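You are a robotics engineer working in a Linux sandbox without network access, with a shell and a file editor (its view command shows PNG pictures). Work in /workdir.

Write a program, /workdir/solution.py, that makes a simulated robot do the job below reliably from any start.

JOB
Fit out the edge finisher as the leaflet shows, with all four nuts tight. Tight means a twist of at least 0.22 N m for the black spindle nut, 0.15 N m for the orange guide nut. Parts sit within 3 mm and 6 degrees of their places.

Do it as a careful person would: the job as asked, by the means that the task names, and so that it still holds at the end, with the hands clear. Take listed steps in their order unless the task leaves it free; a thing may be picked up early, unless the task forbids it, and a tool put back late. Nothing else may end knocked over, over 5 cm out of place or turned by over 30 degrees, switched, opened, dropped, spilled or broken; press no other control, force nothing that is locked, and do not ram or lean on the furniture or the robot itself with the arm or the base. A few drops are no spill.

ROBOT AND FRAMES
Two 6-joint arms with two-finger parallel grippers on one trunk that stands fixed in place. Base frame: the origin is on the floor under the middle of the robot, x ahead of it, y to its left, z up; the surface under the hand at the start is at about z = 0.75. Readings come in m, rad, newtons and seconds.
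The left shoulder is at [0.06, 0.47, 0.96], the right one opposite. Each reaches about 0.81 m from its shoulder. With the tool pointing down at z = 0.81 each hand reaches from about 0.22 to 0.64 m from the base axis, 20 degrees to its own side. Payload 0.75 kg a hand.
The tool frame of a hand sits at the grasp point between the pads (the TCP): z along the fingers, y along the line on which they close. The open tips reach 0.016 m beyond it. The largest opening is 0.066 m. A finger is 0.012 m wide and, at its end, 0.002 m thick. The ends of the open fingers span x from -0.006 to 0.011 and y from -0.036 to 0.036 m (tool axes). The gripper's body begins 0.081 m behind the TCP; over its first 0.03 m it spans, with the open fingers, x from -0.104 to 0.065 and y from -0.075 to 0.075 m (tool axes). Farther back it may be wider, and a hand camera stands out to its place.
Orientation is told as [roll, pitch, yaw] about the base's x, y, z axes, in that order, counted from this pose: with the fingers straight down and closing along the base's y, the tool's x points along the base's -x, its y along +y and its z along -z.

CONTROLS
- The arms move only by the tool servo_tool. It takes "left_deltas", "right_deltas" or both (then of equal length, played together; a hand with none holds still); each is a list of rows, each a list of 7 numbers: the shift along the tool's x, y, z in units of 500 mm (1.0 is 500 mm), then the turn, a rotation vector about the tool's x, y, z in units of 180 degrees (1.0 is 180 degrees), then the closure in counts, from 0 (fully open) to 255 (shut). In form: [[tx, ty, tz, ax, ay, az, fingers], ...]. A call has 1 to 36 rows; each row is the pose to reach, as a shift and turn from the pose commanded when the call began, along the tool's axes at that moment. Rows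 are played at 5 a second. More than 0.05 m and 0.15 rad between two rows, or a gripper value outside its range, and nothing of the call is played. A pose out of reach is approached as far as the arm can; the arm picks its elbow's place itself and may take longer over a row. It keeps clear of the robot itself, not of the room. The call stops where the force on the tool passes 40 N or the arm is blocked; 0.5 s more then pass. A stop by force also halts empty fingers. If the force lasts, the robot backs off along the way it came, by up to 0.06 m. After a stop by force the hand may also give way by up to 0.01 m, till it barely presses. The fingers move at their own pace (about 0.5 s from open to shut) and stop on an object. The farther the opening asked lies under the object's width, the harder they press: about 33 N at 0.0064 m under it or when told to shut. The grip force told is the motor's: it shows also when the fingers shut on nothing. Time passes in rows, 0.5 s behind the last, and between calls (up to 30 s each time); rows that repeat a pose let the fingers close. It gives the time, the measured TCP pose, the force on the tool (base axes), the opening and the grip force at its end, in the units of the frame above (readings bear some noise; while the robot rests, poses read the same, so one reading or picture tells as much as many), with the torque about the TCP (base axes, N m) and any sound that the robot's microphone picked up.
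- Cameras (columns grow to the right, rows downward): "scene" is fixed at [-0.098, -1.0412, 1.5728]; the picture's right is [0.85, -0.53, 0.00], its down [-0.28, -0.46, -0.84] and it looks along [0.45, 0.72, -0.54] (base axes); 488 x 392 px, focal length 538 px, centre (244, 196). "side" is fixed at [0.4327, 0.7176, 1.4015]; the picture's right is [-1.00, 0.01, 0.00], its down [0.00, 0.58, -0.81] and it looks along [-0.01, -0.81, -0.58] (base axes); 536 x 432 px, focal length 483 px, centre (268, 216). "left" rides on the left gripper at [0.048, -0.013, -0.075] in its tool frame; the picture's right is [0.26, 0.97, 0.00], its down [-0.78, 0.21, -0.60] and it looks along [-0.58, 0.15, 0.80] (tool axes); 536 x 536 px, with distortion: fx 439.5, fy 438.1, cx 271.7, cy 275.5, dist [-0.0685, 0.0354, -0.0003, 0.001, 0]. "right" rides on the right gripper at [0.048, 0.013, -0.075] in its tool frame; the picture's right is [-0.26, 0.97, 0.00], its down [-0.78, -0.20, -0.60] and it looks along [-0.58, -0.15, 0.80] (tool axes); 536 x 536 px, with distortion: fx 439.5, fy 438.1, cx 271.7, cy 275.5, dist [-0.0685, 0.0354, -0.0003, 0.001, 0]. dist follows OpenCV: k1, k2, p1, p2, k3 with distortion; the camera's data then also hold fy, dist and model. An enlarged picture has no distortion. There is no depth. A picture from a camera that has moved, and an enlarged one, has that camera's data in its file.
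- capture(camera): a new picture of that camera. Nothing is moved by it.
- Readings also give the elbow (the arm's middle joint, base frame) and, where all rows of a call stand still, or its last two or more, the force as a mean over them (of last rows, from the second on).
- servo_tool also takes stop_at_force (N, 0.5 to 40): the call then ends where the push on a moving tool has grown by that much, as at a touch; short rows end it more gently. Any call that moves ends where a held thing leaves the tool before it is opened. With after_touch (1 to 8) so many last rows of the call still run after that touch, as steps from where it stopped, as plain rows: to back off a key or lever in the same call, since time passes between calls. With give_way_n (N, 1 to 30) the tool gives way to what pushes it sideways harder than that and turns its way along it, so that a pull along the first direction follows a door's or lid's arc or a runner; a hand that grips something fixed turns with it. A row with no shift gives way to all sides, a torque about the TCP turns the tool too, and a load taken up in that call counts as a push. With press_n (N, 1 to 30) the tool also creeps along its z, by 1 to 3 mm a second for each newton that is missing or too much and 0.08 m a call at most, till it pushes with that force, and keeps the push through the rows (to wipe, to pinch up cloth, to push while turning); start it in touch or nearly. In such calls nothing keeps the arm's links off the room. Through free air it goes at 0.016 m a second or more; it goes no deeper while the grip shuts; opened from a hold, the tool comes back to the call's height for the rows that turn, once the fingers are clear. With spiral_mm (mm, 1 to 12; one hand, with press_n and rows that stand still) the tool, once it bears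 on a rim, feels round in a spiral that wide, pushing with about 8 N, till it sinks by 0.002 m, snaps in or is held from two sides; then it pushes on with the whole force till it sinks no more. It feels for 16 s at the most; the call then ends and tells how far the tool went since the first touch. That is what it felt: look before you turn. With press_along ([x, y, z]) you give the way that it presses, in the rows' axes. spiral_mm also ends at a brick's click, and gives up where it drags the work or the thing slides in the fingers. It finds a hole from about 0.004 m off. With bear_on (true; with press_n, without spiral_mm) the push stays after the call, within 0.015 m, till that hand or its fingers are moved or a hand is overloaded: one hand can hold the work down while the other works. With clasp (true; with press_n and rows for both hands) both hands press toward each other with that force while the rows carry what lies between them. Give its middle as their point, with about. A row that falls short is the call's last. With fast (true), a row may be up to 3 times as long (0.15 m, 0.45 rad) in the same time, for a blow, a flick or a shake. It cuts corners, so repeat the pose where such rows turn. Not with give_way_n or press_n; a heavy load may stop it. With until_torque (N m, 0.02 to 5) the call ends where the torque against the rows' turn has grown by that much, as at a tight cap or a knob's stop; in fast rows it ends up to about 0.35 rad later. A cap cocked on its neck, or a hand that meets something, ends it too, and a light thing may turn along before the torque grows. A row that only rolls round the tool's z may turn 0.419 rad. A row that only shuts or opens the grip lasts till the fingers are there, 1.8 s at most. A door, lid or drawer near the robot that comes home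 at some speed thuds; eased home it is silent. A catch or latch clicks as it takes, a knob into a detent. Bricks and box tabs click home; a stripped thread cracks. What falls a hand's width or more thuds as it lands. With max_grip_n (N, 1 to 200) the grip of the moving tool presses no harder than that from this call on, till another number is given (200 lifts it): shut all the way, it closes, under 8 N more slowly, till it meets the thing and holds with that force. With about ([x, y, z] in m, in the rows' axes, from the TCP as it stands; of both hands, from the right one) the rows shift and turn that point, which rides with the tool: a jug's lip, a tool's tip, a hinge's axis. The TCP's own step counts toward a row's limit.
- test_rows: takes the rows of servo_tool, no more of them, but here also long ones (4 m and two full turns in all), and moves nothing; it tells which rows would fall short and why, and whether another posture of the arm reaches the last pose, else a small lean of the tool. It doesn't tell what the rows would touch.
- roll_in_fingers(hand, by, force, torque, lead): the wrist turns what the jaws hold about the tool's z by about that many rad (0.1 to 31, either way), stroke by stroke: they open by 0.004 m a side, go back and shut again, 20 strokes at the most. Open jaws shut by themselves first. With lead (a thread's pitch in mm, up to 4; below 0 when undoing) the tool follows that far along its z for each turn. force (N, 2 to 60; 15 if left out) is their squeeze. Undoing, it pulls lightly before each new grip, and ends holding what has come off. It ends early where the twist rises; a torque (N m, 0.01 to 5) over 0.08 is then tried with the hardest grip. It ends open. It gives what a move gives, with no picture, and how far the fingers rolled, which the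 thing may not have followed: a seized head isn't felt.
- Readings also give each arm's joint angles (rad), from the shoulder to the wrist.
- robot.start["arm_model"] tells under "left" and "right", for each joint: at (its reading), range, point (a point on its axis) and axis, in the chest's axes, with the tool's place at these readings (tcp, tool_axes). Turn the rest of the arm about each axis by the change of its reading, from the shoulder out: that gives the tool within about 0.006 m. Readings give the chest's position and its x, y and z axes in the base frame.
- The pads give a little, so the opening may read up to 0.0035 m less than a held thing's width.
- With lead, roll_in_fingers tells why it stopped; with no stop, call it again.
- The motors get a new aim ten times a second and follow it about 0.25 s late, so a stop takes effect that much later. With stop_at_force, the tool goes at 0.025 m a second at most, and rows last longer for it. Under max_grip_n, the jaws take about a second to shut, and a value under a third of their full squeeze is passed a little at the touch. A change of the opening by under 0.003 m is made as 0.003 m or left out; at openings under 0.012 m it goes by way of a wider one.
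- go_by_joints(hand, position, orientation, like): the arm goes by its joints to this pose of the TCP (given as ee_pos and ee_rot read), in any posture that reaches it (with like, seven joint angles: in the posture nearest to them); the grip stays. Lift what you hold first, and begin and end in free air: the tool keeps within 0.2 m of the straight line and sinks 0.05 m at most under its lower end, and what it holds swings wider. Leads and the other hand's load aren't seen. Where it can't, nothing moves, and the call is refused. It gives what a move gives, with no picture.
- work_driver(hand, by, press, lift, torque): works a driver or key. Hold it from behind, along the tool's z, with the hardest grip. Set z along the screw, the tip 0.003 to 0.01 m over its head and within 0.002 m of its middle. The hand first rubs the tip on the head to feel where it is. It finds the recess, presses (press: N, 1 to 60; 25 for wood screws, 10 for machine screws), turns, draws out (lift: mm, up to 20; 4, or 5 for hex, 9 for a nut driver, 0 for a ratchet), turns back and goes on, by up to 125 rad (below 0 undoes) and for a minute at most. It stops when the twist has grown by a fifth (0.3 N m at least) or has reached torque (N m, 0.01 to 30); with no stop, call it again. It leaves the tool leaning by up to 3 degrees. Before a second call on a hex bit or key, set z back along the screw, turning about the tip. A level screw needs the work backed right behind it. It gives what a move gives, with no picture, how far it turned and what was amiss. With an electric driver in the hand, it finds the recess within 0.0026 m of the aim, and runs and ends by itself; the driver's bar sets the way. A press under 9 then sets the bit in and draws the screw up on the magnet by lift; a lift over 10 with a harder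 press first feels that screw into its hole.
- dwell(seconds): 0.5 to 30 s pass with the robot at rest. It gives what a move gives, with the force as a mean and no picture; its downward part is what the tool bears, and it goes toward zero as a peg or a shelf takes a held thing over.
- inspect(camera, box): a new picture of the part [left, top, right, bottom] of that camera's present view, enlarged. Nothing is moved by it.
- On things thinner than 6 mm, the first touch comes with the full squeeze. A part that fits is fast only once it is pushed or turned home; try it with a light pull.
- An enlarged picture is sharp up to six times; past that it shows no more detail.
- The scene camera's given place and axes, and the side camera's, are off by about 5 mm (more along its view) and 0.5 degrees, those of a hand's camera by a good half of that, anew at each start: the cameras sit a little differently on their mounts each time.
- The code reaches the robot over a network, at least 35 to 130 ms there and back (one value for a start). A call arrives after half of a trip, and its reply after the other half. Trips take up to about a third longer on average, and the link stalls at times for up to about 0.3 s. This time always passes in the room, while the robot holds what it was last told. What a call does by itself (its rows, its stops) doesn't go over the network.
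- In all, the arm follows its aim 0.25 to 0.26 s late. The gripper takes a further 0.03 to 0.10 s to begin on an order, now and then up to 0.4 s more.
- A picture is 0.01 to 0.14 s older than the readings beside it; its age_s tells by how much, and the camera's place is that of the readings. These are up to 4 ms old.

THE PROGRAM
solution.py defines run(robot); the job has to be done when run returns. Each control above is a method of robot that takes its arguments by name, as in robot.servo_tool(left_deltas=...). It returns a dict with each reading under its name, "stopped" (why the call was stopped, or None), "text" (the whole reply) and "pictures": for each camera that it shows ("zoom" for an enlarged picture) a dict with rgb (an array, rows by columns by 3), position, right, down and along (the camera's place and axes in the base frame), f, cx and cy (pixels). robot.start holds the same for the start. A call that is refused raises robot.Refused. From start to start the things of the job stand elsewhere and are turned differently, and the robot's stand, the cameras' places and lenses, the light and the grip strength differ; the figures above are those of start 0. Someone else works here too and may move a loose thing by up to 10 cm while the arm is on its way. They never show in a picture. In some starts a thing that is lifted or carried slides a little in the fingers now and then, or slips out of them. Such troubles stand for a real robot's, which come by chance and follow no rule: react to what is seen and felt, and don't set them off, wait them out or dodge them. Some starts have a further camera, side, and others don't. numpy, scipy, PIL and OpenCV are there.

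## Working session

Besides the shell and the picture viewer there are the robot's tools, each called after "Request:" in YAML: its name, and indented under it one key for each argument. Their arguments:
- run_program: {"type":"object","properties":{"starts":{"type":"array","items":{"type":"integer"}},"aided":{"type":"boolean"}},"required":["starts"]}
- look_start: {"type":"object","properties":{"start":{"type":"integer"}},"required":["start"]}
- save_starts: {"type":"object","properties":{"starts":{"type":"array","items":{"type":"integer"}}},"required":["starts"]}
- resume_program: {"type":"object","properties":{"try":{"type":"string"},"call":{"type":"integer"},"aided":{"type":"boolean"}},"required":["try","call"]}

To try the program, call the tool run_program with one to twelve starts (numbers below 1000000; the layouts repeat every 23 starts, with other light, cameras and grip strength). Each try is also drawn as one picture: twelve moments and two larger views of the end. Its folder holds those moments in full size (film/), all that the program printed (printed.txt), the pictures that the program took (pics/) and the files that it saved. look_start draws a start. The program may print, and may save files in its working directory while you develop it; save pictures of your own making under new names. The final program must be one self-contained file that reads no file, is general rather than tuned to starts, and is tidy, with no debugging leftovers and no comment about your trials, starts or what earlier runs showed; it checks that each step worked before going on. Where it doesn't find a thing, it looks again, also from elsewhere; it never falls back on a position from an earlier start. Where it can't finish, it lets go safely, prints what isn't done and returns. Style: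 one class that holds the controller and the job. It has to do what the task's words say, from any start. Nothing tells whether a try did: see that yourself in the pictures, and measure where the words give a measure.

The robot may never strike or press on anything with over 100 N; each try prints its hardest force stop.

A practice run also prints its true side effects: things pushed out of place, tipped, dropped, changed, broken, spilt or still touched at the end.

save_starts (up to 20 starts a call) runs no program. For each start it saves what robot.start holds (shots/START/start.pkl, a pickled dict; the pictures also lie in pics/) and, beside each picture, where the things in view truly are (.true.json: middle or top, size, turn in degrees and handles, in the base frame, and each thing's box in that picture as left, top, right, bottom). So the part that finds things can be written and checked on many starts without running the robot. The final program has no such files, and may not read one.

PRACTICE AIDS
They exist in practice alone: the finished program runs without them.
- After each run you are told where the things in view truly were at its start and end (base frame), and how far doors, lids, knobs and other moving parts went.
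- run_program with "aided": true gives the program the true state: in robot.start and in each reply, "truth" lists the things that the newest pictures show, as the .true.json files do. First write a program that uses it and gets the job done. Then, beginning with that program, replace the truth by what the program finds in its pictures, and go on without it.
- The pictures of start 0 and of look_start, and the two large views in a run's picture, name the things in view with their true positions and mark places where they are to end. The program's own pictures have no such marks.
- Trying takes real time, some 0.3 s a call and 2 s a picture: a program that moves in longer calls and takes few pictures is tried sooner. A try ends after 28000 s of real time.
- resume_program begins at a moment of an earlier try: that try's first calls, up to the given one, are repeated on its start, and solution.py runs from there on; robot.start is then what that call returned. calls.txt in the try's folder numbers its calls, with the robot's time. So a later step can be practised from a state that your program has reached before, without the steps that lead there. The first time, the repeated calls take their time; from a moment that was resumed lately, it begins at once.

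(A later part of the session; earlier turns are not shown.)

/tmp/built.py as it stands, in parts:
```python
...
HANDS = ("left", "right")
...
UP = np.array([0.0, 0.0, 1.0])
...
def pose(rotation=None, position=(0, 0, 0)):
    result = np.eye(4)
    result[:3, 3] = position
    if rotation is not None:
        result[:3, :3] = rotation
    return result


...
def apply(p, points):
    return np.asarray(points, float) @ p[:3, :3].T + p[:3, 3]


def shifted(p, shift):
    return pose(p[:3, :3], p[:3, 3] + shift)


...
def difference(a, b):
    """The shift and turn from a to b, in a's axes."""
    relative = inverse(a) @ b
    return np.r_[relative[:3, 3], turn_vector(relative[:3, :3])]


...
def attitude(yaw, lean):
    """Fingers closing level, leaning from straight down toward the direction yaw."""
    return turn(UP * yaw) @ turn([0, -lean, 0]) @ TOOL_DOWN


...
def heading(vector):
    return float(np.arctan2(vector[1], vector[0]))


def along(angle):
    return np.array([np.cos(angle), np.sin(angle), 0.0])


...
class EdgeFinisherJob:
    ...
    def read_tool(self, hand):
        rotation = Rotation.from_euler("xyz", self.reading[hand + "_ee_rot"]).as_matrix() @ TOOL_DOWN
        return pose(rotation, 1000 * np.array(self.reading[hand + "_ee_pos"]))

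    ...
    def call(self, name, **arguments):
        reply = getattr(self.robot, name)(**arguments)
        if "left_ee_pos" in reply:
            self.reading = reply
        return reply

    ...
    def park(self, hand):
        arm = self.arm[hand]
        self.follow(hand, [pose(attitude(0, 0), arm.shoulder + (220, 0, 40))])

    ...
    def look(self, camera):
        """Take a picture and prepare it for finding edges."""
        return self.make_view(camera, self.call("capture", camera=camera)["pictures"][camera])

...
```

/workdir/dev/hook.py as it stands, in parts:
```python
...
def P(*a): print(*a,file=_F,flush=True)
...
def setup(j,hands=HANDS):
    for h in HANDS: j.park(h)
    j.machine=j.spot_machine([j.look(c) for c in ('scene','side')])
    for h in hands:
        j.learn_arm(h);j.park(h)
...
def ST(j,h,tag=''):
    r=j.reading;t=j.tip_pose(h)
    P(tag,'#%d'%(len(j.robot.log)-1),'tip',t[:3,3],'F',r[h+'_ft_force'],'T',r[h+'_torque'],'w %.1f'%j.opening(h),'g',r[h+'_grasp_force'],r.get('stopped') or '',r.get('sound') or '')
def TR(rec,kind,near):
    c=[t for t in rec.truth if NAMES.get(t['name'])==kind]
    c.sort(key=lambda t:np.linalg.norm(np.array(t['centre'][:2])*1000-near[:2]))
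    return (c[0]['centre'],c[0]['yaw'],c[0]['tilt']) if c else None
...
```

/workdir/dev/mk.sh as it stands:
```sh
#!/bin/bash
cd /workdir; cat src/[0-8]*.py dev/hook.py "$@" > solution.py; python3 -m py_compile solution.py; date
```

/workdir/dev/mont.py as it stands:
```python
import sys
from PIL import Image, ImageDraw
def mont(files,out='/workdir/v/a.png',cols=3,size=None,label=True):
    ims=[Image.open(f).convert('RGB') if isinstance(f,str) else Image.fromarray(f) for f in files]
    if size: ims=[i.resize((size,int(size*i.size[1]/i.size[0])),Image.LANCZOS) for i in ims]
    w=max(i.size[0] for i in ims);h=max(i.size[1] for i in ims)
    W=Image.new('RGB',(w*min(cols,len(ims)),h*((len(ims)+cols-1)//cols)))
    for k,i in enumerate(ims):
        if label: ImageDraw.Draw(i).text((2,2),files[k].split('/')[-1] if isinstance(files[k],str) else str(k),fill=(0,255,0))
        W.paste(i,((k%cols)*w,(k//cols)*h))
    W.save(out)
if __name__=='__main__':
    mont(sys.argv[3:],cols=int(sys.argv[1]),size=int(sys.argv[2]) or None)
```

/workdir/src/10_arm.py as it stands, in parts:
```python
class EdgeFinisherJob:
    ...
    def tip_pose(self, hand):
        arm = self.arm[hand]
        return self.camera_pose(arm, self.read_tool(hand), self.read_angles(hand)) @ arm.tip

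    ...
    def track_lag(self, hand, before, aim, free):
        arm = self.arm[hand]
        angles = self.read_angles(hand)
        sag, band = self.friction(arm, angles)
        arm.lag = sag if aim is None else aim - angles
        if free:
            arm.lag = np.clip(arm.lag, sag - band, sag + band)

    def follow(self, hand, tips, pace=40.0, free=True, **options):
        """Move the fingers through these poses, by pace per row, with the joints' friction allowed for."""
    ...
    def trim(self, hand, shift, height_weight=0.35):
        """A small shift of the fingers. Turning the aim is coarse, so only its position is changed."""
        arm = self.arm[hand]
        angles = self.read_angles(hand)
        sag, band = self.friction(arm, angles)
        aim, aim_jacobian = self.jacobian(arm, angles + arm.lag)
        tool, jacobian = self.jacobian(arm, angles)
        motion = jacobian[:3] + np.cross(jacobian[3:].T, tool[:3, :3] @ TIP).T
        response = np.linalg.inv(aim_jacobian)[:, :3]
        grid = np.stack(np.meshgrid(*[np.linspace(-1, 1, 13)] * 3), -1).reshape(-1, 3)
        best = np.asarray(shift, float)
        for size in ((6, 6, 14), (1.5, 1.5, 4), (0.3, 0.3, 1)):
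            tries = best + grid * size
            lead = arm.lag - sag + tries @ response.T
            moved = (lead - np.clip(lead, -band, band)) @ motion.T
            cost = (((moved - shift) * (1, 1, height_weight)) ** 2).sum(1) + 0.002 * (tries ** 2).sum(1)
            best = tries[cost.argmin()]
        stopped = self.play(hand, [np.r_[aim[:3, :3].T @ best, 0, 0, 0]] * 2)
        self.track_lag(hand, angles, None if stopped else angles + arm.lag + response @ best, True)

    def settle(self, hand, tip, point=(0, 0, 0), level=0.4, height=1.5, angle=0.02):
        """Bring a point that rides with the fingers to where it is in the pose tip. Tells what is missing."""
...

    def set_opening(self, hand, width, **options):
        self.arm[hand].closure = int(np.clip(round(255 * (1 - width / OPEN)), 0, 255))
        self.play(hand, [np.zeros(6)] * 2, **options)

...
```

```bash
cd /workdir; R=$(ls -d runs/* | tail -1); cut -c1-70 $R/o.txt
```

```text
steps (20, 10, 5, 0)
0 [ -1.4   1.6  -5.8] [ -5.4   7.4  -2.6   0.0   2.2   2.6] [597.0 635
1 [ -0.4   0.7  -3.4] [ -3.6  10.0 -15.2   0.0  11.2   4.4] [597.0 635
2 [ -1.0   0.9  -8.1] [ -4.0  15.9  -9.5   0.1   6.5   4.0] [597.0 641
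3 [ -0.7  -0.4  -7.7] [ -1.5  15.2  -9.5   0.1   5.3   6.5] [600.0 642
4 [ -1.2   1.9  -7.9] [ -5.8  16.9 -11.8   0.0   9.9   2.2] [595.0 642
5 [ -1.5   0.4  -9.3] [ -2.3  16.8  -6.9  -1.9   6.1   5.8] [599.0 642
6 [ -1.2  -0.4  -6.5] [ -1.4  16.1 -15.2  -1.9  12.0   6.8] [600.0 642
7 [ -1.4  -0.5  -7.0] [ -2.1  15.5 -12.4  -1.9   7.9   6.0] [599.0 642
8 [ -1.3   1.6  -5.7] [ -6.7  14.9 -16.1  -2.0  10.2   0.4] [595.0 642
9 [ -0.7   2.1  -3.7] [ -8.5  17.2 -26.7  -2.0  16.6  -1.4] [592.0 642
10 [ -1.9   0.1  -7.6] [ -5.4  18.5 -15.7  -2.0   8.2   2.7] [595.0 64
11 [ -0.8   0.7  -5.0] [ -7.3  18.8 -25.3  -2.0  11.5   0.8] [593.0 64
12 [ -1.0   2.6  -4.8] [-11.8  21.6 -31.0  -2.0  16.3  -3.6] [590.0 64
13 [ -1.2   0.8  -4.8] [ -9.0  22.3 -32.1  -2.0  16.8  -0.8] [592.0 64
14 [ -0.7   1.1  -3.1] [-10.3  22.9 -38.9  -2.0  20.0  -2.1] [590.0 64
15 [ -0.8   0.6  -3.6] [-10.2  25.3 -41.4  -2.0  21.1  -2.0] [592.0 65
steps (0,)
0 [  2.0  -1.7   7.3] [  2.1   2.0  -7.8  -0.0   5.8   2.1] [604.0 623
1 [  2.3  -1.2   6.2] [  1.3   3.6  -7.0  -0.0   3.4   1.2] [602.0 625
2 [  3.2   0.4   5.6] [ -1.7   7.7 -12.1   0.0   4.4  -1.7] [600.0 628
3 [  3.9  -0.6   6.1] [ -0.7  11.1 -19.7   2.0   8.6  -0.9] [602.0 632
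4 [  0.0  -1.6  -2.7] [  2.0  12.5   7.2   0.1  -2.7   3.0] [604.0 634
5 [  2.1   0.5   2.2] [ -3.7  12.7  -9.6   4.0   5.9  -3.0] [599.0 634
6 [ -2.7   0.1 -10.0] [ -3.6  11.9  32.7   4.0 -20.6  -3.9] [599.0 634
7 [  0.8  -1.0  -2.2] [ -2.0  12.8   5.0   3.0  -7.8  -2.2] [599.0 634
8 [  4.5  -0.2   8.4] [ -4.6  14.6 -33.9   4.0  15.2  -3.8] [597.0 635
9 [  1.8  -0.0   3.0] [ -5.7  16.2 -18.4   4.1   9.2  -6.0] [597.0 637
10 [  3.8  -0.0   6.2] [ -6.4  15.9 -28.8   4.1   8.9  -6.7] [595.0 63
11 [  2.9   0.7   1.1] [ -8.6  21.6 -21.6   4.1   2.9  -8.9] [593.0 64
12 [  1.8   0.9   0.7] [ -9.7  22.6 -21.9   4.1   6.3  -9.9] [592.0 64
13 [  2.7   0.2   4.0] [ -9.1  22.6 -32.9   4.1  12.3  -9.4] [593.0 64
14 [  1.8  -0.9   1.7] [ -7.9  22.1 -24.4   4.1   5.3  -8.2] [593.0 64
15 [  2.7  -1.4   6.3] [ -7.6  22.0 -39.5   4.1  15.5  -6.8] [595.0 64
steps (25, 20, 16, 12, 9, 6, 4, 2, 0)
0 [ -1.7   1.0  -5.0] [ -3.0   3.0  16.8  -1.0  -8.8  -3.9] [599.0 628
1 [  1.0   0.3  -0.7] [ -1.6   3.8   1.0  -1.0  -3.8  -2.6] [600.0 628
2 [ -0.8   1.2  -4.2] [ -3.4   3.7  12.9  -1.0  -8.6  -4.3] [599.0 630
3 [ -1.3   0.9  -5.6] [ -2.8   5.1  15.2  -1.0  -9.3  -3.7] [599.0 630
4 [ -0.4   1.3  -3.2] [ -3.5   5.3   6.8  -1.0  -4.1  -4.4] [599.0 630
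5 [  0.3   1.6  -3.2] [ -4.1   6.3   5.0  -1.0  -5.3  -5.0] [599.0 632
6 [ -0.1   0.6  -2.9] [ -2.6   8.2   0.8  -2.0  -0.9  -3.4] [599.0 634
7 [ -0.8   2.2  -4.7] [ -6.4   7.6   7.7  -2.0  -7.4  -7.2] [595.0 634
8 [ -0.6   1.8  -4.0] [ -6.4   9.9   1.3  -2.0  -3.3  -7.3] [595.0 635
9 [ -0.2   0.5  -1.7] [ -4.3   9.0  -4.7  -3.0  -0.3  -6.1] [597.0 635
10 [ -0.7   1.5  -3.1] [ -6.9  10.8  -3.2  -3.0  -1.6  -8.7] [595.0 63
11 [  0.3   0.7  -0.3] [ -6.1  13.3 -17.0  -3.0   6.7  -8.0] [595.0 63
12 [ -0.2   1.9  -3.8] [ -9.5  20.0 -17.0  -2.0   6.0 -10.4] [593.0 64
13 [ -0.1   1.4  -3.8] [ -9.4  20.9 -18.7  -2.0   5.8 -10.2] [593.0 64
14 [ -2.3   1.6  -9.1] [-10.1  24.6  -7.1  -3.1   0.4 -11.9] [592.0 65
15 [ -0.3   0.9  -4.5] [ -9.9  25.0 -23.5  -2.0   7.5 -11.8] [592.0 65
```

```bash
cd /workdir; cat > dev/x5.py <<'EOF'
def experiment(j,rec):
    for h in HANDS: j.park(h)
    h='left';a=j.arm[h];first=True
    for az in (-.2,-.8,-1.15):
      for lean in (0,-.25,.25):
        o=[]
        for dy in (0,-.8,.8,1.57,-1.57):
            now=j.read_tool(h)
            rs=np.arange(340,150,-10)
            tips=[pose(attitude(az,0),a.shoulder*[1,1,0]+along(az)*340+UP*900)]+[pose(attitude(az+dy,lean),a.shoulder*[1,1,0]+along(az)*r+UP*768) for r in rs]
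            rows=[[*(d[:3]/500).tolist(),*(d[3:]/np.pi).tolist(),0] for d in (difference(now,t) for t in tips)]
            t=time.time();r=j.call('test_rows',left_deltas=rows)
            if first: P({k:v for k,v in r.items() if k!='truth'},time.time()-t);first=False
            P(az,lean,dy,r['text'][:150].replace('\n',' '))
EOF
dev/mk.sh dev/x5.py
```

```text
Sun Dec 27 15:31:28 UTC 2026
```

Request:
run_program:
  starts: [4]
  aided: true

```text
start 4: the program ran to its end; ended at 9 s after 47 calls; force stops 0; side effects: none; picture: runs/017_start4/film.png
truly, at the start (base frame, m): steel collar middle [0.292, 0.232, 0.754], turned 123.0 degrees; sanding drum middle [0.537, 0.274, 0.771], turned -158.0 degrees; steel collar middle [0.222, 0.315, 0.754], turned -121.0 degrees; steel collar middle [0.339, -0.15, 0.754], turned -97.0 degrees; grooved burnisher middle [0.336, 0.019, 0.766], turned 171.0 degrees; brass spacer middle [0.415, -0.317, 0.756], turned -12.0 degrees; felt buff middle [0.698, -0.209, 0.759], turned -83.0 degrees; steel collar middle [0.494, -0.183, 0.754], turned -91.0 degrees; strap guide middle [0.256, -0.13, 0.756], turned 92.0 degrees; beeswax stick middle [0.617, -0.217, 0.777], turned -55.0 degrees; little gum jar middle [0.344, 0.161, 0.77], turned 165.0 degrees; black spindle nut middle [0.327, 0.358, 0.758], turned 0.0 degrees; orange guide nut middle [0.355, 0.227, 0.758], turned -11.0 degrees; black spindle nut middle [0.336, -0.271, 0.758], turned 46.0 degrees; orange guide nut middle [0.309, -0.072, 0.758], turned 13.0 degrees; leaflet middle [0.736, 0.085, 0.883], turned -89.0 degrees
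truly, at the end (base frame, m): steel collar middle [0.292, 0.232, 0.754], turned 123.0 degrees; sanding drum middle [0.537, 0.274, 0.771], turned -158.0 degrees; steel collar middle [0.222, 0.315, 0.754], turned -121.0 degrees; steel collar middle [0.339, -0.15, 0.754], turned -97.0 degrees; grooved burnisher middle [0.336, 0.019, 0.766], turned 171.0 degrees; brass spacer middle [0.415, -0.317, 0.756], turned -12.0 degrees; felt buff middle [0.698, -0.209, 0.759], turned -83.0 degrees; steel collar middle [0.494, -0.183, 0.754], turned -91.0 degrees; strap guide middle [0.256, -0.13, 0.756], turned 92.0 degrees; beeswax stick middle [0.617, -0.217, 0.777], turned -55.0 degrees; little gum jar middle [0.344, 0.161, 0.77], turned 165.0 degrees; black spindle nut middle [0.327, 0.358, 0.758], turned 0.0 degrees; orange guide nut middle [0.355, 0.227, 0.758], turned -11.0 degrees; black spindle nut middle [0.336, -0.271, 0.758], turned 46.0 degrees; orange guide nut middle [0.309, -0.072, 0.758], turned 13.0 degrees; care tray middle [0.396, 0.5, 0.764], turned -90.0 degrees
```

```bash
cd /workdir; R=$(ls -d runs/* | tail -1); cut -c1-1500 $R/o.txt
```

```text
{'stopped': None, 'text': "left hand would fall short: row 19, 20 (row 19: the arm would meet the robot's body; short by 0.008 m and 0.0 rad; no clear posture reaches the last pose from here; it does with the tool turned by [-0.14, 0.209, 0.0] rad about the base axes)", 'left hand would fall short': "row 19, 20 (row 19: the arm would meet the robot's body; short by 0.008 m and 0.0 rad; no clear posture reaches the last pose from here; it does with the tool turned by [-0.14, 0.209, 0.0] rad about the base axes)", 'pictures': {}} 0.16083788871765137
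-0.2 0 0 left hand would fall short: row 19, 20 (row 19: the arm would meet the robot's body; short by 0.008 m and 0.0 rad; no clear posture reaches the last p
-0.2 0 -0.8 left hand would fall short: row 18, 19, 20 (row 18: the arm would meet the robot's body; short by 0.005 m and 0.0 rad; no clear posture reaches the la
-0.2 0 0.8 left hand would fall short: row 19, 20 (row 19: the arm would meet the robot's body; short by 0.006 m and 0.0 rad; no clear posture reaches the last p
-0.2 0 1.57 left hand would fall short: row 18, 19, 20 (row 18: the arm would meet the robot's body; short by 0.007 m and 0.0 rad; no clear posture reaches the la
-0.2 0 -1.57 left hand would fall short: row 18, 19, 20 (row 18: the arm would meet the robot's body; short by 0.008 m and 0.0 rad; no clear posture reaches the la
-0.2 -0.25 0 every row is in reach
-0.2 -0.25 -0.8 left hand would fall short: row 19, 20 (row 19: the arm would meet the robot's body; short by 0.007 m and 0.0 rad; no clear posture reaches the last p
-0.2 -0.25 0.8 left hand would fall short: row 20 (row 20: the arm would meet the robot's body; short by 0.005 m and 0.0 rad; no clear posture reaches the last pose 
-0.2 -0.25 1.57 left hand would fall short: row 18, 19, 20 (row 18: the arm would meet the robot's body; short by 0.003 m and 0.0 rad; no clear posture reaches the la
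-0.2 -0.25 -1.57 left hand would fall short: row 18, 19, 20 (row 18: the arm would meet the robot's body; short by 0.008 m and 0.0 rad; no clear posture reaches the la
-0.2 0.25 0 left hand would fall short: row 16, 17, 18, 19, 20 (row 16: the arm would meet the robot's body; short by 0.005 m and 0.0 rad; no clear posture reache
-0.2 0.25 -0.8 left hand would fall short: row 17, 18, 19, 20 (row 17: the arm would meet the robot's body; short by 0.005 m and 0.0 rad; no clear posture reaches th
-0.2 0.25 0.8 left hand would fall short: row 18, 19, 20 (row 18: the arm would meet the robot's body; short by 0.007 m and 0.0 rad; no clear posture reaches the la
-0.2 0.25 1.57 left hand would fall short: row 18, 19, 20 (row 18: the arm would meet the robot's body; short by 0.008 m and 0.0 rad; no clear posture reaches the la
-0.2 0.25 -1.57 left hand would fall short: row 18, 19, 20 (row 18: the arm would meet the robot's body; short by 0.005 m and 0.0 rad; no clear posture reaches the la
-0.8 0 0 left hand would fall short: row 11, 12, 13, 14, 15, 16, 17, 18, 19, 20 (row 11: the arm would meet the robot's body; short by 0.004 m and 0.0 rad; no 
-0.8 0 -0.8 left hand would fall short: row 11, 12, 13, 14, 15, 16, 17, 18, 19, 20 (row 11: the arm would meet the robot's body; short by 0.005 m and 0.0 rad; no 
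-0.8 0 0.8 left hand would fall short: row 16, 17, 18, 19, 20 (row 16: the arm would meet the robot's body; short by 0.008 m and 0.0 rad; no clear posture reache
-0.8 0 1.57 left hand would fall short: row 11, 12, 13, 14, 15, 16, 17, 18, 19, 20 (row 11: the arm would meet the robot's body; short by 0.005 m and 0.0 rad; no 
-0.8 0 -1.57 left hand would fall short: row 11, 12, 13, 14, 15, 16, 17, 18, 19, 20 (row 11: the arm would meet the robot's body; short by 0.004 m and 0.0 rad; no 
-0.8 -0.25 0 left hand would fall short: row 13, 14, 15, 16, 17, 18, 19, 20 (row 13: the arm would meet the robot's body; short by 0.012 m and 0.0 rad; no clear po
-0.8 -0.25 -0.8 left hand would fall short: row 11, 12, 13, 14, 15, 16, 17, 18, 19, 20 (row 11: the arm would meet the robot's body; short by 0.006 m and 0.0 rad; no 
-0.8 -0.25 0.8 left hand would fall short: row 18, 19, 20 (row 18: the arm would meet the robot's body; short by 0.008 m and 0.0 rad; no clear posture reaches the la
-0.8 -0.25 1.57 left hand would fall short: row 13, 14, 15, 16, 17, 18, 19, 20 (row 13: the arm would meet the robot's body; short by 0.01 m and 0.0 rad; no clear pos
-0.8 -0.25 -1.57 left hand would fall short: row 10, 11, 12, 13, 14, 15, 16, 17, 18, 19, 20 (row 10: the arm would meet the robot's body; short by 0.006 m and 0.0 rad;
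-0.8 0.25 0 left hand would fall short: row 10, 11, 12, 13, 14, 15, 16, 17, 18, 19, 20 (row 10: the arm would meet the robot's body; short by 0.006 m and 0.0 rad;
-0.8 0.25 -0.8 left hand would fall short: row 11, 12, 13, 14, 15, 16, 17, 18, 19, 20 (row 11: the arm would meet the robot's body; short by 0.004 m and 0.0 rad; no 
-0.8 0.25 0.8 left hand would fall short: row 8, 9, 10, 11, 12, 13, 14, 15, 16, 17, 18, 19, 20 (row 8: the arm would meet the robot's body; short by 0.004 m and 0.0
-0.8 0.25 1.57 left hand would fall short: row 10, 11, 12, 13, 14, 15, 16, 17, 18, 19, 20 (row 10: the arm would meet the robot's body; short by 0.006 m and 0.0 rad;
-0.8 0.25 -1.57 left hand would fall short: row 13, 14, 15, 16, 17, 18, 19, 20 (row 13: the arm would meet the robot's body; short by 0.009 m and 0.0 rad; no clear po
-1.15 0 0 left hand would fall short: row 2, 3, 4, 5, 6, 7, 8, 9, 10, 11, 12, 13, 14, 15, 16, 17, 18, 19, 20 (row 2: the arm would meet the robot's body; short 
-1.15 0 -0.8 left hand would fall short: row 2, 3, 4, 5, 6, 7, 8, 9, 10, 11, 12, 13, 14, 15, 16, 17, 18, 19, 20 (row 2: the arm would meet the robot's body; short 
-1.15 0 0.8 left hand would fall short: row 2, 3, 4, 5, 6, 7, 8, 9, 10, 11, 12, 13, 14, 15, 16, 17, 18, 19, 20 (row 2: the arm would meet the robot's body; short 
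-1.15 0 1.57 left hand would fall short: row 2, 3, 4, 5, 6, 7, 8, 9, 10, 11, 12, 13, 14, 15, 16, 17, 18, 19, 20 (row 2: the arm would meet the robot's body; short 
-1.15 0 -1.57 left hand would fall short: row 2, 3, 4, 5, 6, 7, 8, 9, 10, 11, 12, 13, 14, 15, 16, 17, 18, 19, 20 (row 2: the arm would meet the robot's body; short 
-1.15 -0.25 0 left hand would fall short: row 2, 3, 4, 5, 6, 7, 8, 9, 10, 11, 12, 13, 14, 15, 16, 17, 18, 19, 20 (row 2: the arm would meet the robot's body; short 
-1.15 -0.25 -0.8 left hand would fall short: row 2, 3, 4, 5, 6, 7, 8, 9, 10, 11, 12, 13, 14, 15, 16, 17, 18, 19, 20 (row 2: the arm would meet the robot's body; short 
-1.15 -0.25 0.8 left hand would fall short: row 2, 3, 4, 5, 6, 7, 8, 9, 10, 11, 12, 13, 14, 15, 16, 17, 18, 19, 20 (row 2: the arm would meet the robot's body; short 
-1.15 -0.25 1.57 left hand would fall short: row 2, 3, 4, 5, 6, 7, 8, 9, 10, 11, 12, 13, 14, 15, 16, 17, 18, 19, 20 (row 2: the arm would meet the robot's body; short 
-1.15 -0.25 -1.57 left hand would fall short: row 2, 3, 4, 5, 6, 7, 8, 9, 10, 11, 12, 13, 14, 15, 16, 17, 18, 19, 20 (row 2: the arm would meet the robot's body; short 
-1.15 0.25 0 left hand would fall short: row 2, 3, 4, 5, 6, 7, 8, 9, 10, 11, 12, 13, 14, 15, 16, 17, 18, 19, 20 (row 2: the arm would meet the robot's body; short 
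-1.15 0.25 -0.8 left hand would fall short: row 2, 3, 4, 5, 6, 7, 8, 9, 10, 11, 12, 13, 14, 15, 16, 17, 18, 19, 20 (row 2: the arm would meet the robot's body; short 
-1.15 0.25 0.8 left hand would fall short: row 2, 3, 4, 5, 6, 7, 8, 9, 10, 11, 12, 13, 14, 15, 16, 17, 18, 19, 20 (row 2: the arm would meet the robot's body; short 
-1.15 0.25 1.57 left hand would fall short: row 2, 3, 4, 5, 6, 7, 8, 9, 10, 11, 12, 13, 14, 15, 16, 17, 18, 19, 20 (row 2: the arm would meet the robot's body; short 
-1.15 0.25 -1.57 left hand would fall short: row 2, 3, 4, 5, 6, 7, 8, 9, 10, 11, 12, 13, 14, 15, 16, 17, 18, 19, 20 (row 2: the arm would meet the robot's body; short 
```

```bash
cd /workdir; python3 - <<'EOF'
p='/workdir/src/10_arm.py';s=open(p).read()
s=s.replace('''        self.track_lag(hand, angles, None if stopped else angles + arm.lag + response @ best, True)
''','''        self.track_lag(hand, angles, None if stopped else angles + arm.lag + response @ best, True)
        return best
''')
s=s.replace('''    def set_opening(''','''    def sink(self, hand, goal, point, push=10.0):
        """Lower a point that rides with the fingers straight down to the goal. Tells how far above it stays."""
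        pressed, sidesteps = 0.0, 0
        for _ in range(40):
            error = goal - apply(self.tip_pose(hand), point)
            if error[2] > -0.6 or pressed > push:
                break
            sidesteps = sidesteps + 1 if np.linalg.norm(error[:2]) > 0.8 and sidesteps < 3 else 0
            asked = self.trim(hand, np.r_[np.clip(error[:2], -2, 2), 0 if sidesteps else max(error[2], -2.5)])
            sunk = goal[2] - apply(self.tip_pose(hand), point)[2] - error[2]
            pressed = 0.0 if sunk > 1.5 else max(pressed - asked[2] - sunk, 0.0)
            P('   sink',error,asked,round(pressed,1),self.reading[hand+'_ft_force'])
        return apply(self.tip_pose(hand), point)[2] - goal[2]

    def set_opening(''')
open(p,'w').write(s)
p='/workdir/dev/x3.py';s=open(p).read()
a=s.index("    z=H+3\n");b=s.index("    v,held=inhand('entered')")
s=s[:a]+"    j.sink(h,apply(j.machine,(x+off[0],y+off[1],H-7)),held[:3,3]);rep('sunk')\n"+s[b:]
s=s.replace("j.follow(h,[shifted(t,UP*(seat+2-H-3))],pace=6,free=False)","j.follow(h,[shifted(t,UP*(seat+1-H-3))],pace=6,free=False)")
s=s[:s.index("def experiment")]
open('/workdir/dev/xlib.py','w').write(s)
EOF
cat > dev/x3.py <<'EOF'
def experiment(j,rec):
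    setup(j,['left']);h='left'
    yaw=heading(apply(j.machine,(12,50,0))-j.arm[h].shoulder)
    for kind,near,pyaw,lean,zg,seat in (('collar',(292,232),-.8,.2,3,0),('drum',(537,274),-.4,.2,15,9),('collar',(222,315),0,0,2,51)):
        ih=xpick(j,rec,h,kind,near,pyaw,lean,zg);xplace(j,rec,h,kind,ih,'short spindle',seat,yaw)
    ih=xpick(j,rec,h,'black nut',(327,358),-.4,0,4);held=xplace(j,rec,h,'black nut',ih,'short spindle',60,yaw,release=False)
    pickle.dump({k:v for k,v in j.__dict__.items() if k!='robot'},open('mid.pkl','wb'))
    for n in range(14):
        r=j.call('roll_in_fingers',hand=h,by=6.3,force=15,torque=0.3,lead=1.5);ST(j,h,'roll');P([l for l in r['text'].split('\n') if not l.startswith(('left_','right_','chest'))])
        j.look(h);P(TR(rec,'black nut',np.array([457,60])))
EOF
dev/mk.sh dev/xlib.py dev/x3.py
```

```text
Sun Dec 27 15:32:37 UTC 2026
```

Request:
run_program:
  starts: [4]
  aided: true

```text
start 4: the program ran to its end; ended at 297 s after 213 calls; force stops 0; side effects: none; picture: runs/018_start4/film.png
truly, at the start (base frame, m): steel collar middle [0.292, 0.232, 0.754], turned 123.0 degrees; sanding drum middle [0.537, 0.274, 0.771], turned -158.0 degrees; steel collar middle [0.222, 0.315, 0.754], turned -121.0 degrees; steel collar middle [0.339, -0.15, 0.754], turned -97.0 degrees; grooved burnisher middle [0.336, 0.019, 0.766], turned 171.0 degrees; brass spacer middle [0.415, -0.317, 0.756], turned -12.0 degrees; felt buff middle [0.698, -0.209, 0.759], turned -83.0 degrees; steel collar middle [0.494, -0.183, 0.754], turned -91.0 degrees; strap guide middle [0.256, -0.13, 0.756], turned 92.0 degrees; beeswax stick middle [0.617, -0.217, 0.777], turned -55.0 degrees; little gum jar middle [0.344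, 0.161, 0.77], turned 165.0 degrees; black spindle nut middle [0.327, 0.358, 0.758], turned 0.0 degrees; orange guide nut middle [0.355, 0.227, 0.758], turned -11.0 degrees; black spindle nut middle [0.336, -0.271, 0.758], turned 46.0 degrees; orange guide nut middle [0.309, -0.072, 0.758], turned 13.0 degrees; leaflet middle [0.736, 0.085, 0.883], turned -89.0 degrees
truly, at the end (base frame, m): steel collar middle [0.446, 0.057, 0.817], turned -61.0 degrees; sanding drum middle [0.457, 0.06, 0.854], turned 61.0 degrees; steel collar middle [0.458, 0.059, 0.879], turned 30.0 degrees; steel collar middle [0.339, -0.15, 0.754], turned -97.0 degrees; grooved burnisher middle [0.336, 0.019, 0.766], turned 171.0 degrees; brass spacer middle [0.415, -0.317, 0.756], turned -12.0 degrees; felt buff middle [0.698, -0.209, 0.759], turned -83.0 degrees; steel collar middle [0.494, -0.183, 0.754], turned -91.0 degrees; strap guide middle [0.256, -0.13, 0.756], turned 92.0 degrees; beeswax stick middle [0.617, -0.217, 0.777], turned -55.0 degrees; little gum jar middle [0.344, 0.161, 0.77], turned 165.0 degrees; black spindle nut middle [0.458, 0.059, 0.892], turned 178.0 degrees; orange guide nut middle [0.355, 0.227, 0.758], turned -11.0 degrees; black spindle nut middle [0.336, -0.271, 0.758], turned 46.0 degrees; orange guide nut middle [0.309, -0.072, 0.758], turned 13.0 degrees; leaflet middle [0.736, 0.085, 0.883], turned -89.0 degrees
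```

```bash
cd /workdir; R=$(ls -d runs/* | tail -1); cut -c1-600 $R/o.txt | grep -v "^carry\|^lifted\|^gripped\|^before\|^shut"
```

```text
===== collar left lean 0.2 seen [-7.39 -0.96 -0.14] share 0.89
grasp err [ 0.15  0.54 -0.18]
hover change [-1.53  1.12  1.9 ] [0.12 2.21] share 0.69 tilt [ 2.42 -0.23] centre in tip [ 1.99 -0.39 -3.5 ] ([0.457, 0.06, 0.886], 121.0, 0)
machine local [-0.39  0.19 -0.29] [-0.09 -0.11 -0.03] share 0.88 78
settled [-0.16 -0.23  0.14]
over #58 tip [452.61  57.01 878.35] F [7.5, -8.2, 1.5] T [0.13, 0.15, 0.01] w 30.2 g 33.4  
   sink [-0.16 -0.23 -9.86] [-0.26  0.02 -5.17] 5.2 [7.3, -6.7, 3.9]
   sink [-0.21 -0.19 -9.88] [-0.56  0.26 -5.  ] 10.1 [7.7, -6.7, 6.4]
sunk part [ 0.27  0.15 76.8 ] tilt [-0.88  0.8 ] #60 tip [452.7   56.96 878.33] F [7.7, -6.7, 6.4] T [0.14, 0.2, 0.04] w 30.2 g 33.1  
entered change [ 1.72 -0.93 -2.05] [ 0.93 -2.16] share 0.83 tilt [-3.05 -0.1 ] centre in tip [ 0.67 -0.04 -1.1 ] ([0.459, 0.058, 0.881], 121.0, 3)
low part [ 5.57 -6.06  6.6 ] tilt [-3.34  0.42] #62 tip [456.24  51.76 810.16] F [5.0, -4.8, 3.9] T [0.04, -0.02, -0.03] w 30.0 g 32.5  
low change [-1.25  2.57  3.74] [-1.54 -4.74] share 0.28 tilt [-8.03  2.04] centre in tip [ 2.93  0.64 -5.37] ([0.463, 0.053, 0.82], 43.0, 90)
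open part [ 4.28 -3.5  10.35] tilt [-8.11  1.95] #64 tip [456.38  51.69 810.26] F [-2.9, 2.7, -0.7] T [-0.07, -0.15, 0.0] w 42.0 g 0.1  
([0.462, 0.052, 0.818], 43.0, 90)
===== drum left lean 0.2 seen [-7.58 -1.26 -0.34] share 0.79
grasp err [-0.3   0.39  0.31]
hover change [ 0.12 -0.04 -0.11] [-0.01 -0.08] share 0.70 tilt [-0.43  0.37] centre in tip [-1.06  0.29 -3.72] ([0.456, 0.06, 0.904], 178.0, 2)
machine local [-0.76  0.21  0.09] [-0.07 -0.25  0.07] share 0.87 56
settled [-0.29 -0.01 -0.28]
over #91 tip [449.91  58.62 894.41] F [-7.3, 7.7, -0.7] T [-0.18, -0.16, -0.03] w 40.2 g 32.9  
   sink [ -0.29  -0.01 -10.28] [-0.84  0.59 -4.17] 0.0 [3.6, -2.3, 1.5]
   sink [-0.21  0.03 -8.38] [-0.21  0.03 -3.  ] 0.0 [3.2, -2.0, 5.2]
   sink [-0.1  -0.16 -5.97] [-0.15 -0.06 -3.5 ] 2.3 [2.0, -1.9, 1.8]
   sink [-0.83  0.38 -4.74] [-0.03 -0.42  3.5 ] 0.0 [-5.3, 7.3, -3.4]
   sink [-0.7   0.35 -4.54] [-1.1  0.8 -3. ] 2.4 [1.7, -2.2, 1.8]
   sink [-0.61  0.45 -3.93] [-0.71  0.15 -1.5 ] 0.0 [5.9, -5.2, 2.3]
   sink [-0.63  0.69 -0.72] [ 0.82 -0.66  1.5 ] 0.0 [-0.2, 2.8, -0.3]
   sink [-0.53  0.69 -0.62] [-0.23  0.64  2.33] 0.0 [2.4, -1.6, -1.4]
   sink [-0.5   0.66 -0.63] [1.   1.46 2.  ] 0.0 [-0.2, 1.4, -4.6]
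   sink [-0.4   0.46 -0.63] [-1.35  0.96 -0.29] 0.4 [8.1, -6.9, 0.0]
   sink [-0.5   0.46 -0.73] [-0.8   0.01  0.77] 0.0 [11.9, -10.8, 2.9]
sunk part [ 0.25 -0.21 67.44] tilt [-0.59  0.37] #102 tip [449.78  58.43 884.57] F [11.9, -10.8, 2.9] T [-0.11, -0.06, 0.01] w 40.2 g 33.4  
entered change [ 0.36 -0.11  0.02] [-0.27 -0.89] share 0.69 tilt [-1.29  0.98] centre in tip [-1.1   0.3  -3.73] ([0.456, 0.06, 0.891], 178.0, 1)
low part [ 1.74 -0.71 28.56] tilt [-1.54  1.53] #104 tip [450.91  58.35 845.64] F [-6.3, 7.3, 18.9] T [-0.07, -0.14, 0.03] w 40.2 g 32.8  
low change [0.12 0.13 1.26] [ 0.09 -0.85] share 0.73 tilt [-2.36  1.79] centre in tip [-1.07  0.31 -5.01] ([0.457, 0.06, 0.854], 178.0, 1)
open part [ 1.67 -0.8  30.32] tilt [-2.36  1.79] #106 tip [450.72  58.15 846.15] F [-0.8, 1.0, -0.2] T [-0.07, -0.06, 0.0] w 53.2 g 0.0  
([0.457, 0.061, 0.854], 179.0, 2)
===== collar left lean 0 seen [-7.06 -0.96  0.38] share 0.90
grasp err [ 0.07  0.39 -0.13]
hover change [-0.23 -0.11  0.6 ] [-0.39  0.16] share 0.72 tilt [0.52 0.12] centre in tip [-0.14 -0.19 -2.68] ([0.458, 0.06, 0.888], -167.0, 0)
machine local [-1.05 -0.22 -0.17] [ 0.1  -0.44 -0.01] share 0.87 58
settled [-0.04  0.13 -0.92]
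over #134 tip [450.35  58.5  879.7 ] F [10.4, -10.8, -0.8] T [-0.06, -0.03, -0.03] w 30.9 g 32.3  
   sink [ -0.04   0.13 -10.92] [ 0.21 -0.12 -3.33] 1.9 [9.7, -11.9, -0.6]
   sink [ 0.16 -0.26 -9.52] [-0.29 -0.51 -3.5 ] 0.0 [6.8, -7.4, -0.6]
   sink [ 0.04 -0.52 -7.69] [-1.26 -1.07 -3.33] 3.1 [9.6, -9.8, 2.6]
   sink [-0.01 -0.47 -7.46] [-0.06 -0.37 -3.67] 6.6 [8.6, -8.6, 4.6]
   sink [-0.1  -0.38 -7.3 ] [-0.5   0.07 -3.33] 9.9 [5.2, -5.0, 5.0]
   sink [-0.13 -0.25 -7.28] [-0.18 -0.2  -3.17] 12.2 [7.8, -8.0, 7.7]
sunk part [ 0.17  0.26 73.41] tilt [-1.46  1.14] #140 tip [450.45  58.91 875.2 ] F [7.8, -8.0, 7.7] T [0.24, 0.14, 0.01] w 30.9 g 33.1  
entered change [ 0.37  0.14 -0.54] [ 0.29 -0.81] share 0.79 tilt [-2.23  1.52] centre in tip [-0.44 -0.07 -2.14] ([0.458, 0.06, 0.879], -167.0, 2)
low part [ 1.33 -0.84 72.14] tilt [-1.73  1.61] #142 tip [451.26  57.99 874.46] F [-14.1, 15.2, 10.0] T [-0.03, 0.01, 0.02] w 30.9 g 33.2  
low change [-1.   -0.07  1.22] [0.09 0.61] share 0.80 tilt [-1.37  1.12] centre in tip [ 0.52 -0.15 -3.35] ([0.458, 0.059, 0.879], -167.0, 2)
open part [ 0.33 -0.09 73.84] tilt [-1.29  1.04] #144 tip [451.04  58.02 874.98] F [-3.6, 4.0, -1.2] T [-0.05, -0.07, 0.0] w 41.9 g 0.0  
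([0.458, 0.06, 0.879], -167.0, 2)
===== black nut left lean 0 seen [-7.98 -0.33  0.72] share 0.81
grasp err [-0.24  0.06  0.18]
hover change [-0.29  0.1   0.23] [0.18 0.53] share 0.77 tilt [ 0.15 -0.07] centre in tip [ 0.55 -0.24 -4.21] ([0.459, 0.059, 0.892], -25.0, 1)
machine local [-1.12  0.25 -0.09] [-0.04 -0.39 -0.06] share 0.88 54
settled [-0.16  0.04 -0.34]
over #179 tip [451.09  58.06 881.13] F [-1.4, 3.5, 11.9] T [-0.13, -0.17, -0.01] w 32.0 g 31.2  
   sink [ -0.16   0.04 -10.34] [ 0.04  0.99 -3.33] 3.3 [10.3, -9.3, 19.0]
   sink [ -0.23   0.01 -10.3 ] [ 0.22  0.56 -2.33] 5.1 [9.7, -8.5, 19.1]
   sink [ 0.19 -0.27 -9.81] [ 0.39  0.03 -3.5 ] 7.9 [7.3, -6.6, 20.9]
   sink [ 0.45 -0.23 -9.09] [ 0.45  0.12 -3.83] 0.0 [8.1, -7.1, 19.5]
   sink [ 0.61 -0.46 -4.95] [-0.09  0.24 -5.83] 0.0 [-3.5, 4.1, 16.4]
sunk part [-2.07  1.4  66.84] tilt [0.16 0.33] #184 tip [448.86  59.52 870.62] F [-3.5, 4.1, 16.4] T [-0.1, -0.15, -0.01] w 30.6 g 32.3  
entered change [ 2.89 -0.65 -2.68] [-0.61 -2.86] share 0.37 tilt [-2.22  2.04] centre in tip [-1.88  0.2  -1.44] ([0.456, 0.06, 0.89], -33.0, 2)
roll #186 tip [454.69  53.84 897.21] F [8.9, -9.8, 1.0] T [0.02, 0.07, -0.01] w 66.0 g 0.0 the force on the tool changed by as much as was asked; the commanded pose is now the measured one 
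['time_s: 264.9', 'stopped: the force on the tool changed by as much as was asked; the commanded pose is now the measured one', 'fingers rolled: 2.635', 'strokes: 3']
([0.458, 0.059, 0.892], 177.0, 2)
roll #188 tip [456.31  52.73 910.31] F [-5.5, 5.5, -2.4] T [-0.14, -0.1, -0.02] w 0.0 g 5.8 the jaws are shut, and hold nothing 
['time_s: 270.1', 'fingers rolled: 0.0', 'strokes: 0', 'stopped: the jaws are shut, and hold nothing']
([0.458, 0.059, 0.892], 178.0, 2)
roll #190 tip [456.35  52.6  910.8 ] F [-4.0, 3.1, -2.2] T [-0.08, -0.07, -0.02] w 0.0 g 5.9 the jaws are shut, and hold nothing 
['time_s: 272.3', 'fingers rolled: 0.0', 'strokes: 0', 'stopped: the jaws are shut, and hold nothing']
([0.458, 0.059, 0.892], 178.0, 2)
roll #192 tip [456.38  52.57 911.7 ] F [-4.8, 6.2, -2.5] T [-0.15, -0.07, -0.01] w 0.0 g 6.2 the jaws are shut, and hold nothing 
['time_s: 274.5', 'fingers rolled: 0.0', 'strokes: 0', 'stopped: the jaws are shut, and hold nothing']
([0.458, 0.059, 0.892], 178.0, 2)
roll #194 tip [456.47  52.38 912.09] F [-2.7, 4.5, -1.5] T [-0.12, -0.08, 0.03] w 0.0 g 5.8 the jaws are shut, and hold nothing 
['time_s: 276.7', 'fingers rolled: 0.0', 'strokes: 0', 'stopped: the jaws are shut, and hold nothing']
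([0.458, 0.059, 0.892], 178.0, 2)
roll #196 tip [456.51  52.16 912.49] F [-2.8, 3.5, -1.2] T [-0.12, -0.08, -0.04] w 0.0 g 6.0 the jaws are shut, and hold nothing 
['time_s: 278.9', 'fingers rolled: 0.0', 'strokes: 0', 'stopped: the jaws are shut, and hold nothing']
([0.458, 0.059, 0.892], 178.0, 2)
roll #198 tip [456.51  52.16 912.69] F [-2.7, 3.0, -0.9] T [-0.07, -0.09, -0.01] w 0.0 g 5.6 the jaws are shut, and hold nothing 
['time_s: 281.1', 'fingers rolled: 0.0', 'strokes: 0', 'stopped: the jaws are shut, and hold nothing']
([0.458, 0.059, 0.892], 178.0, 2)
roll #200 tip [456.53  52.09 912.89] F [-1.5, 1.6, -0.4] T [-0.1, -0.07, 0.01] w 0.0 g 5.9 the jaws are shut, and hold nothing 
['time_s: 283.3', 'fingers rolled: 0.0', 'strokes: 0', 'stopped: the jaws are shut, and hold nothing']
([0.458, 0.059, 0.892], 178.0, 2)
roll #202 tip [456.43  52.09 912.99] F [-2.4, 1.3, -1.1] T [-0.1, -0.04, -0.01] w 0.0 g 5.6 the jaws are shut, and hold nothing 
['time_s: 285.5', 'fingers rolled: 0.0', 'strokes: 0', 'stopped: the jaws are shut, and hold nothing']
([0.458, 0.059, 0.892], 178.0, 2)
roll #204 tip [456.43  52.38 912.79] F [-0.7, 0.9, -1.7] T [-0.08, -0.03, 0.02] w 0.0 g 5.4 the jaws are shut, and hold nothing 
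['time_s: 287.7', 'fingers rolled: 0.0', 'strokes: 0', 'stopped: the jaws are shut, and hold nothing']
([0.458, 0.059, 0.892], 178.0, 2)
roll #206 tip [456.43  52.29 912.79] F [-1.1, 0.3, -1.0] T [-0.05, -0.04, -0.05] w 0.0 g 6.1 the jaws are shut, and hold nothing 
['time_s: 289.9', 'fingers rolled: 0.0', 'strokes: 0', 'stopped: the jaws are shut, and hold nothing']
([0.458, 0.059, 0.892], 178.0, 2)
roll #208 tip [456.43  52.29 912.89] F [-0.7, 0.8, -0.5] T [-0.05, -0.05, -0.06] w 0.0 g 6.2 the jaws are shut, and hold nothing 
['time_s: 292.1', 'fingers rolled: 0.0', 'strokes: 0', 'stopped: the jaws are shut, and hold nothing']
([0.458, 0.059, 0.892], 178.0, 2)
roll #210 tip [456.43  52.29 912.89] F [-1.0, 0.8, 0.3] T [-0.05, -0.04, 0.0] w 0.0 g 5.6 the jaws are shut, and hold nothing 
['time_s: 294.3', 'fingers rolled: 0.0', 'strokes: 0', 'stopped: the jaws are shut, and hold nothing']
([0.458, 0.059, 0.892], 178.0, 2)
roll #212 tip [456.43  52.29 912.89] F [-1.5, -0.6, -0.4] T [-0.03, -0.03, 0.0] w 0.0 g 6.1 the jaws are shut, and hold nothing 
['time_s: 296.5', 'fingers rolled: 0.0', 'strokes: 0', 'stopped: the jaws are shut, and hold nothing']
([0.458, 0.059, 0.892], 178.0, 2)
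```

```bash
cd /workdir; R=$(ls -d runs/* | tail -1); ls $R/o_* | tr '\n' ' '; python3 - <<'EOF'
import sys,glob;sys.path.insert(0,'dev')
from mont import mont
from PIL import Image
import numpy as np
f=sorted(glob.glob('runs/018_start4/o_*.png'))
f=[x for x in f if 'm.png' not in x]
sel=[f[i] for i in (0,1,2,4,5,8,9,11,12,15,16,18,22,23,25)]
mont([np.array(Image.open(x))[330:1000,230:900] for x in sel],cols=5,size=380)
EOF
```

```text
runs/018_start4/o_037.png runs/018_start4/o_045.png runs/018_start4/o_047.png runs/018_start4/o_048.png runs/018_start4/o_050.png runs/018_start4/o_050m.png runs/018_start4/o_062.png runs/018_start4/o_064.png runs/018_start4/o_070.png runs/018_start4/o_078.png runs/018_start4/o_080.png runs/018_start4/o_081.png runs/018_start4/o_085.png runs/018_start4/o_085m.png runs/018_start4/o_104.png runs/018_start4/o_106.png runs/018_start4/o_112.png runs/018_start4/o_117.png runs/018_start4/o_119.png runs/018_start4/o_120.png runs/018_start4/o_125.png runs/018_start4/o_125m.png runs/018_start4/o_142.png runs/018_start4/o_144.png runs/018_start4/o_150.png runs/018_start4/o_154.png runs/018_start4/o_156.png runs/018_start4/o_157.png runs/018_start4/o_170.png runs/018_start4/o_170m.png runs/018_start4/o_186.png 
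```

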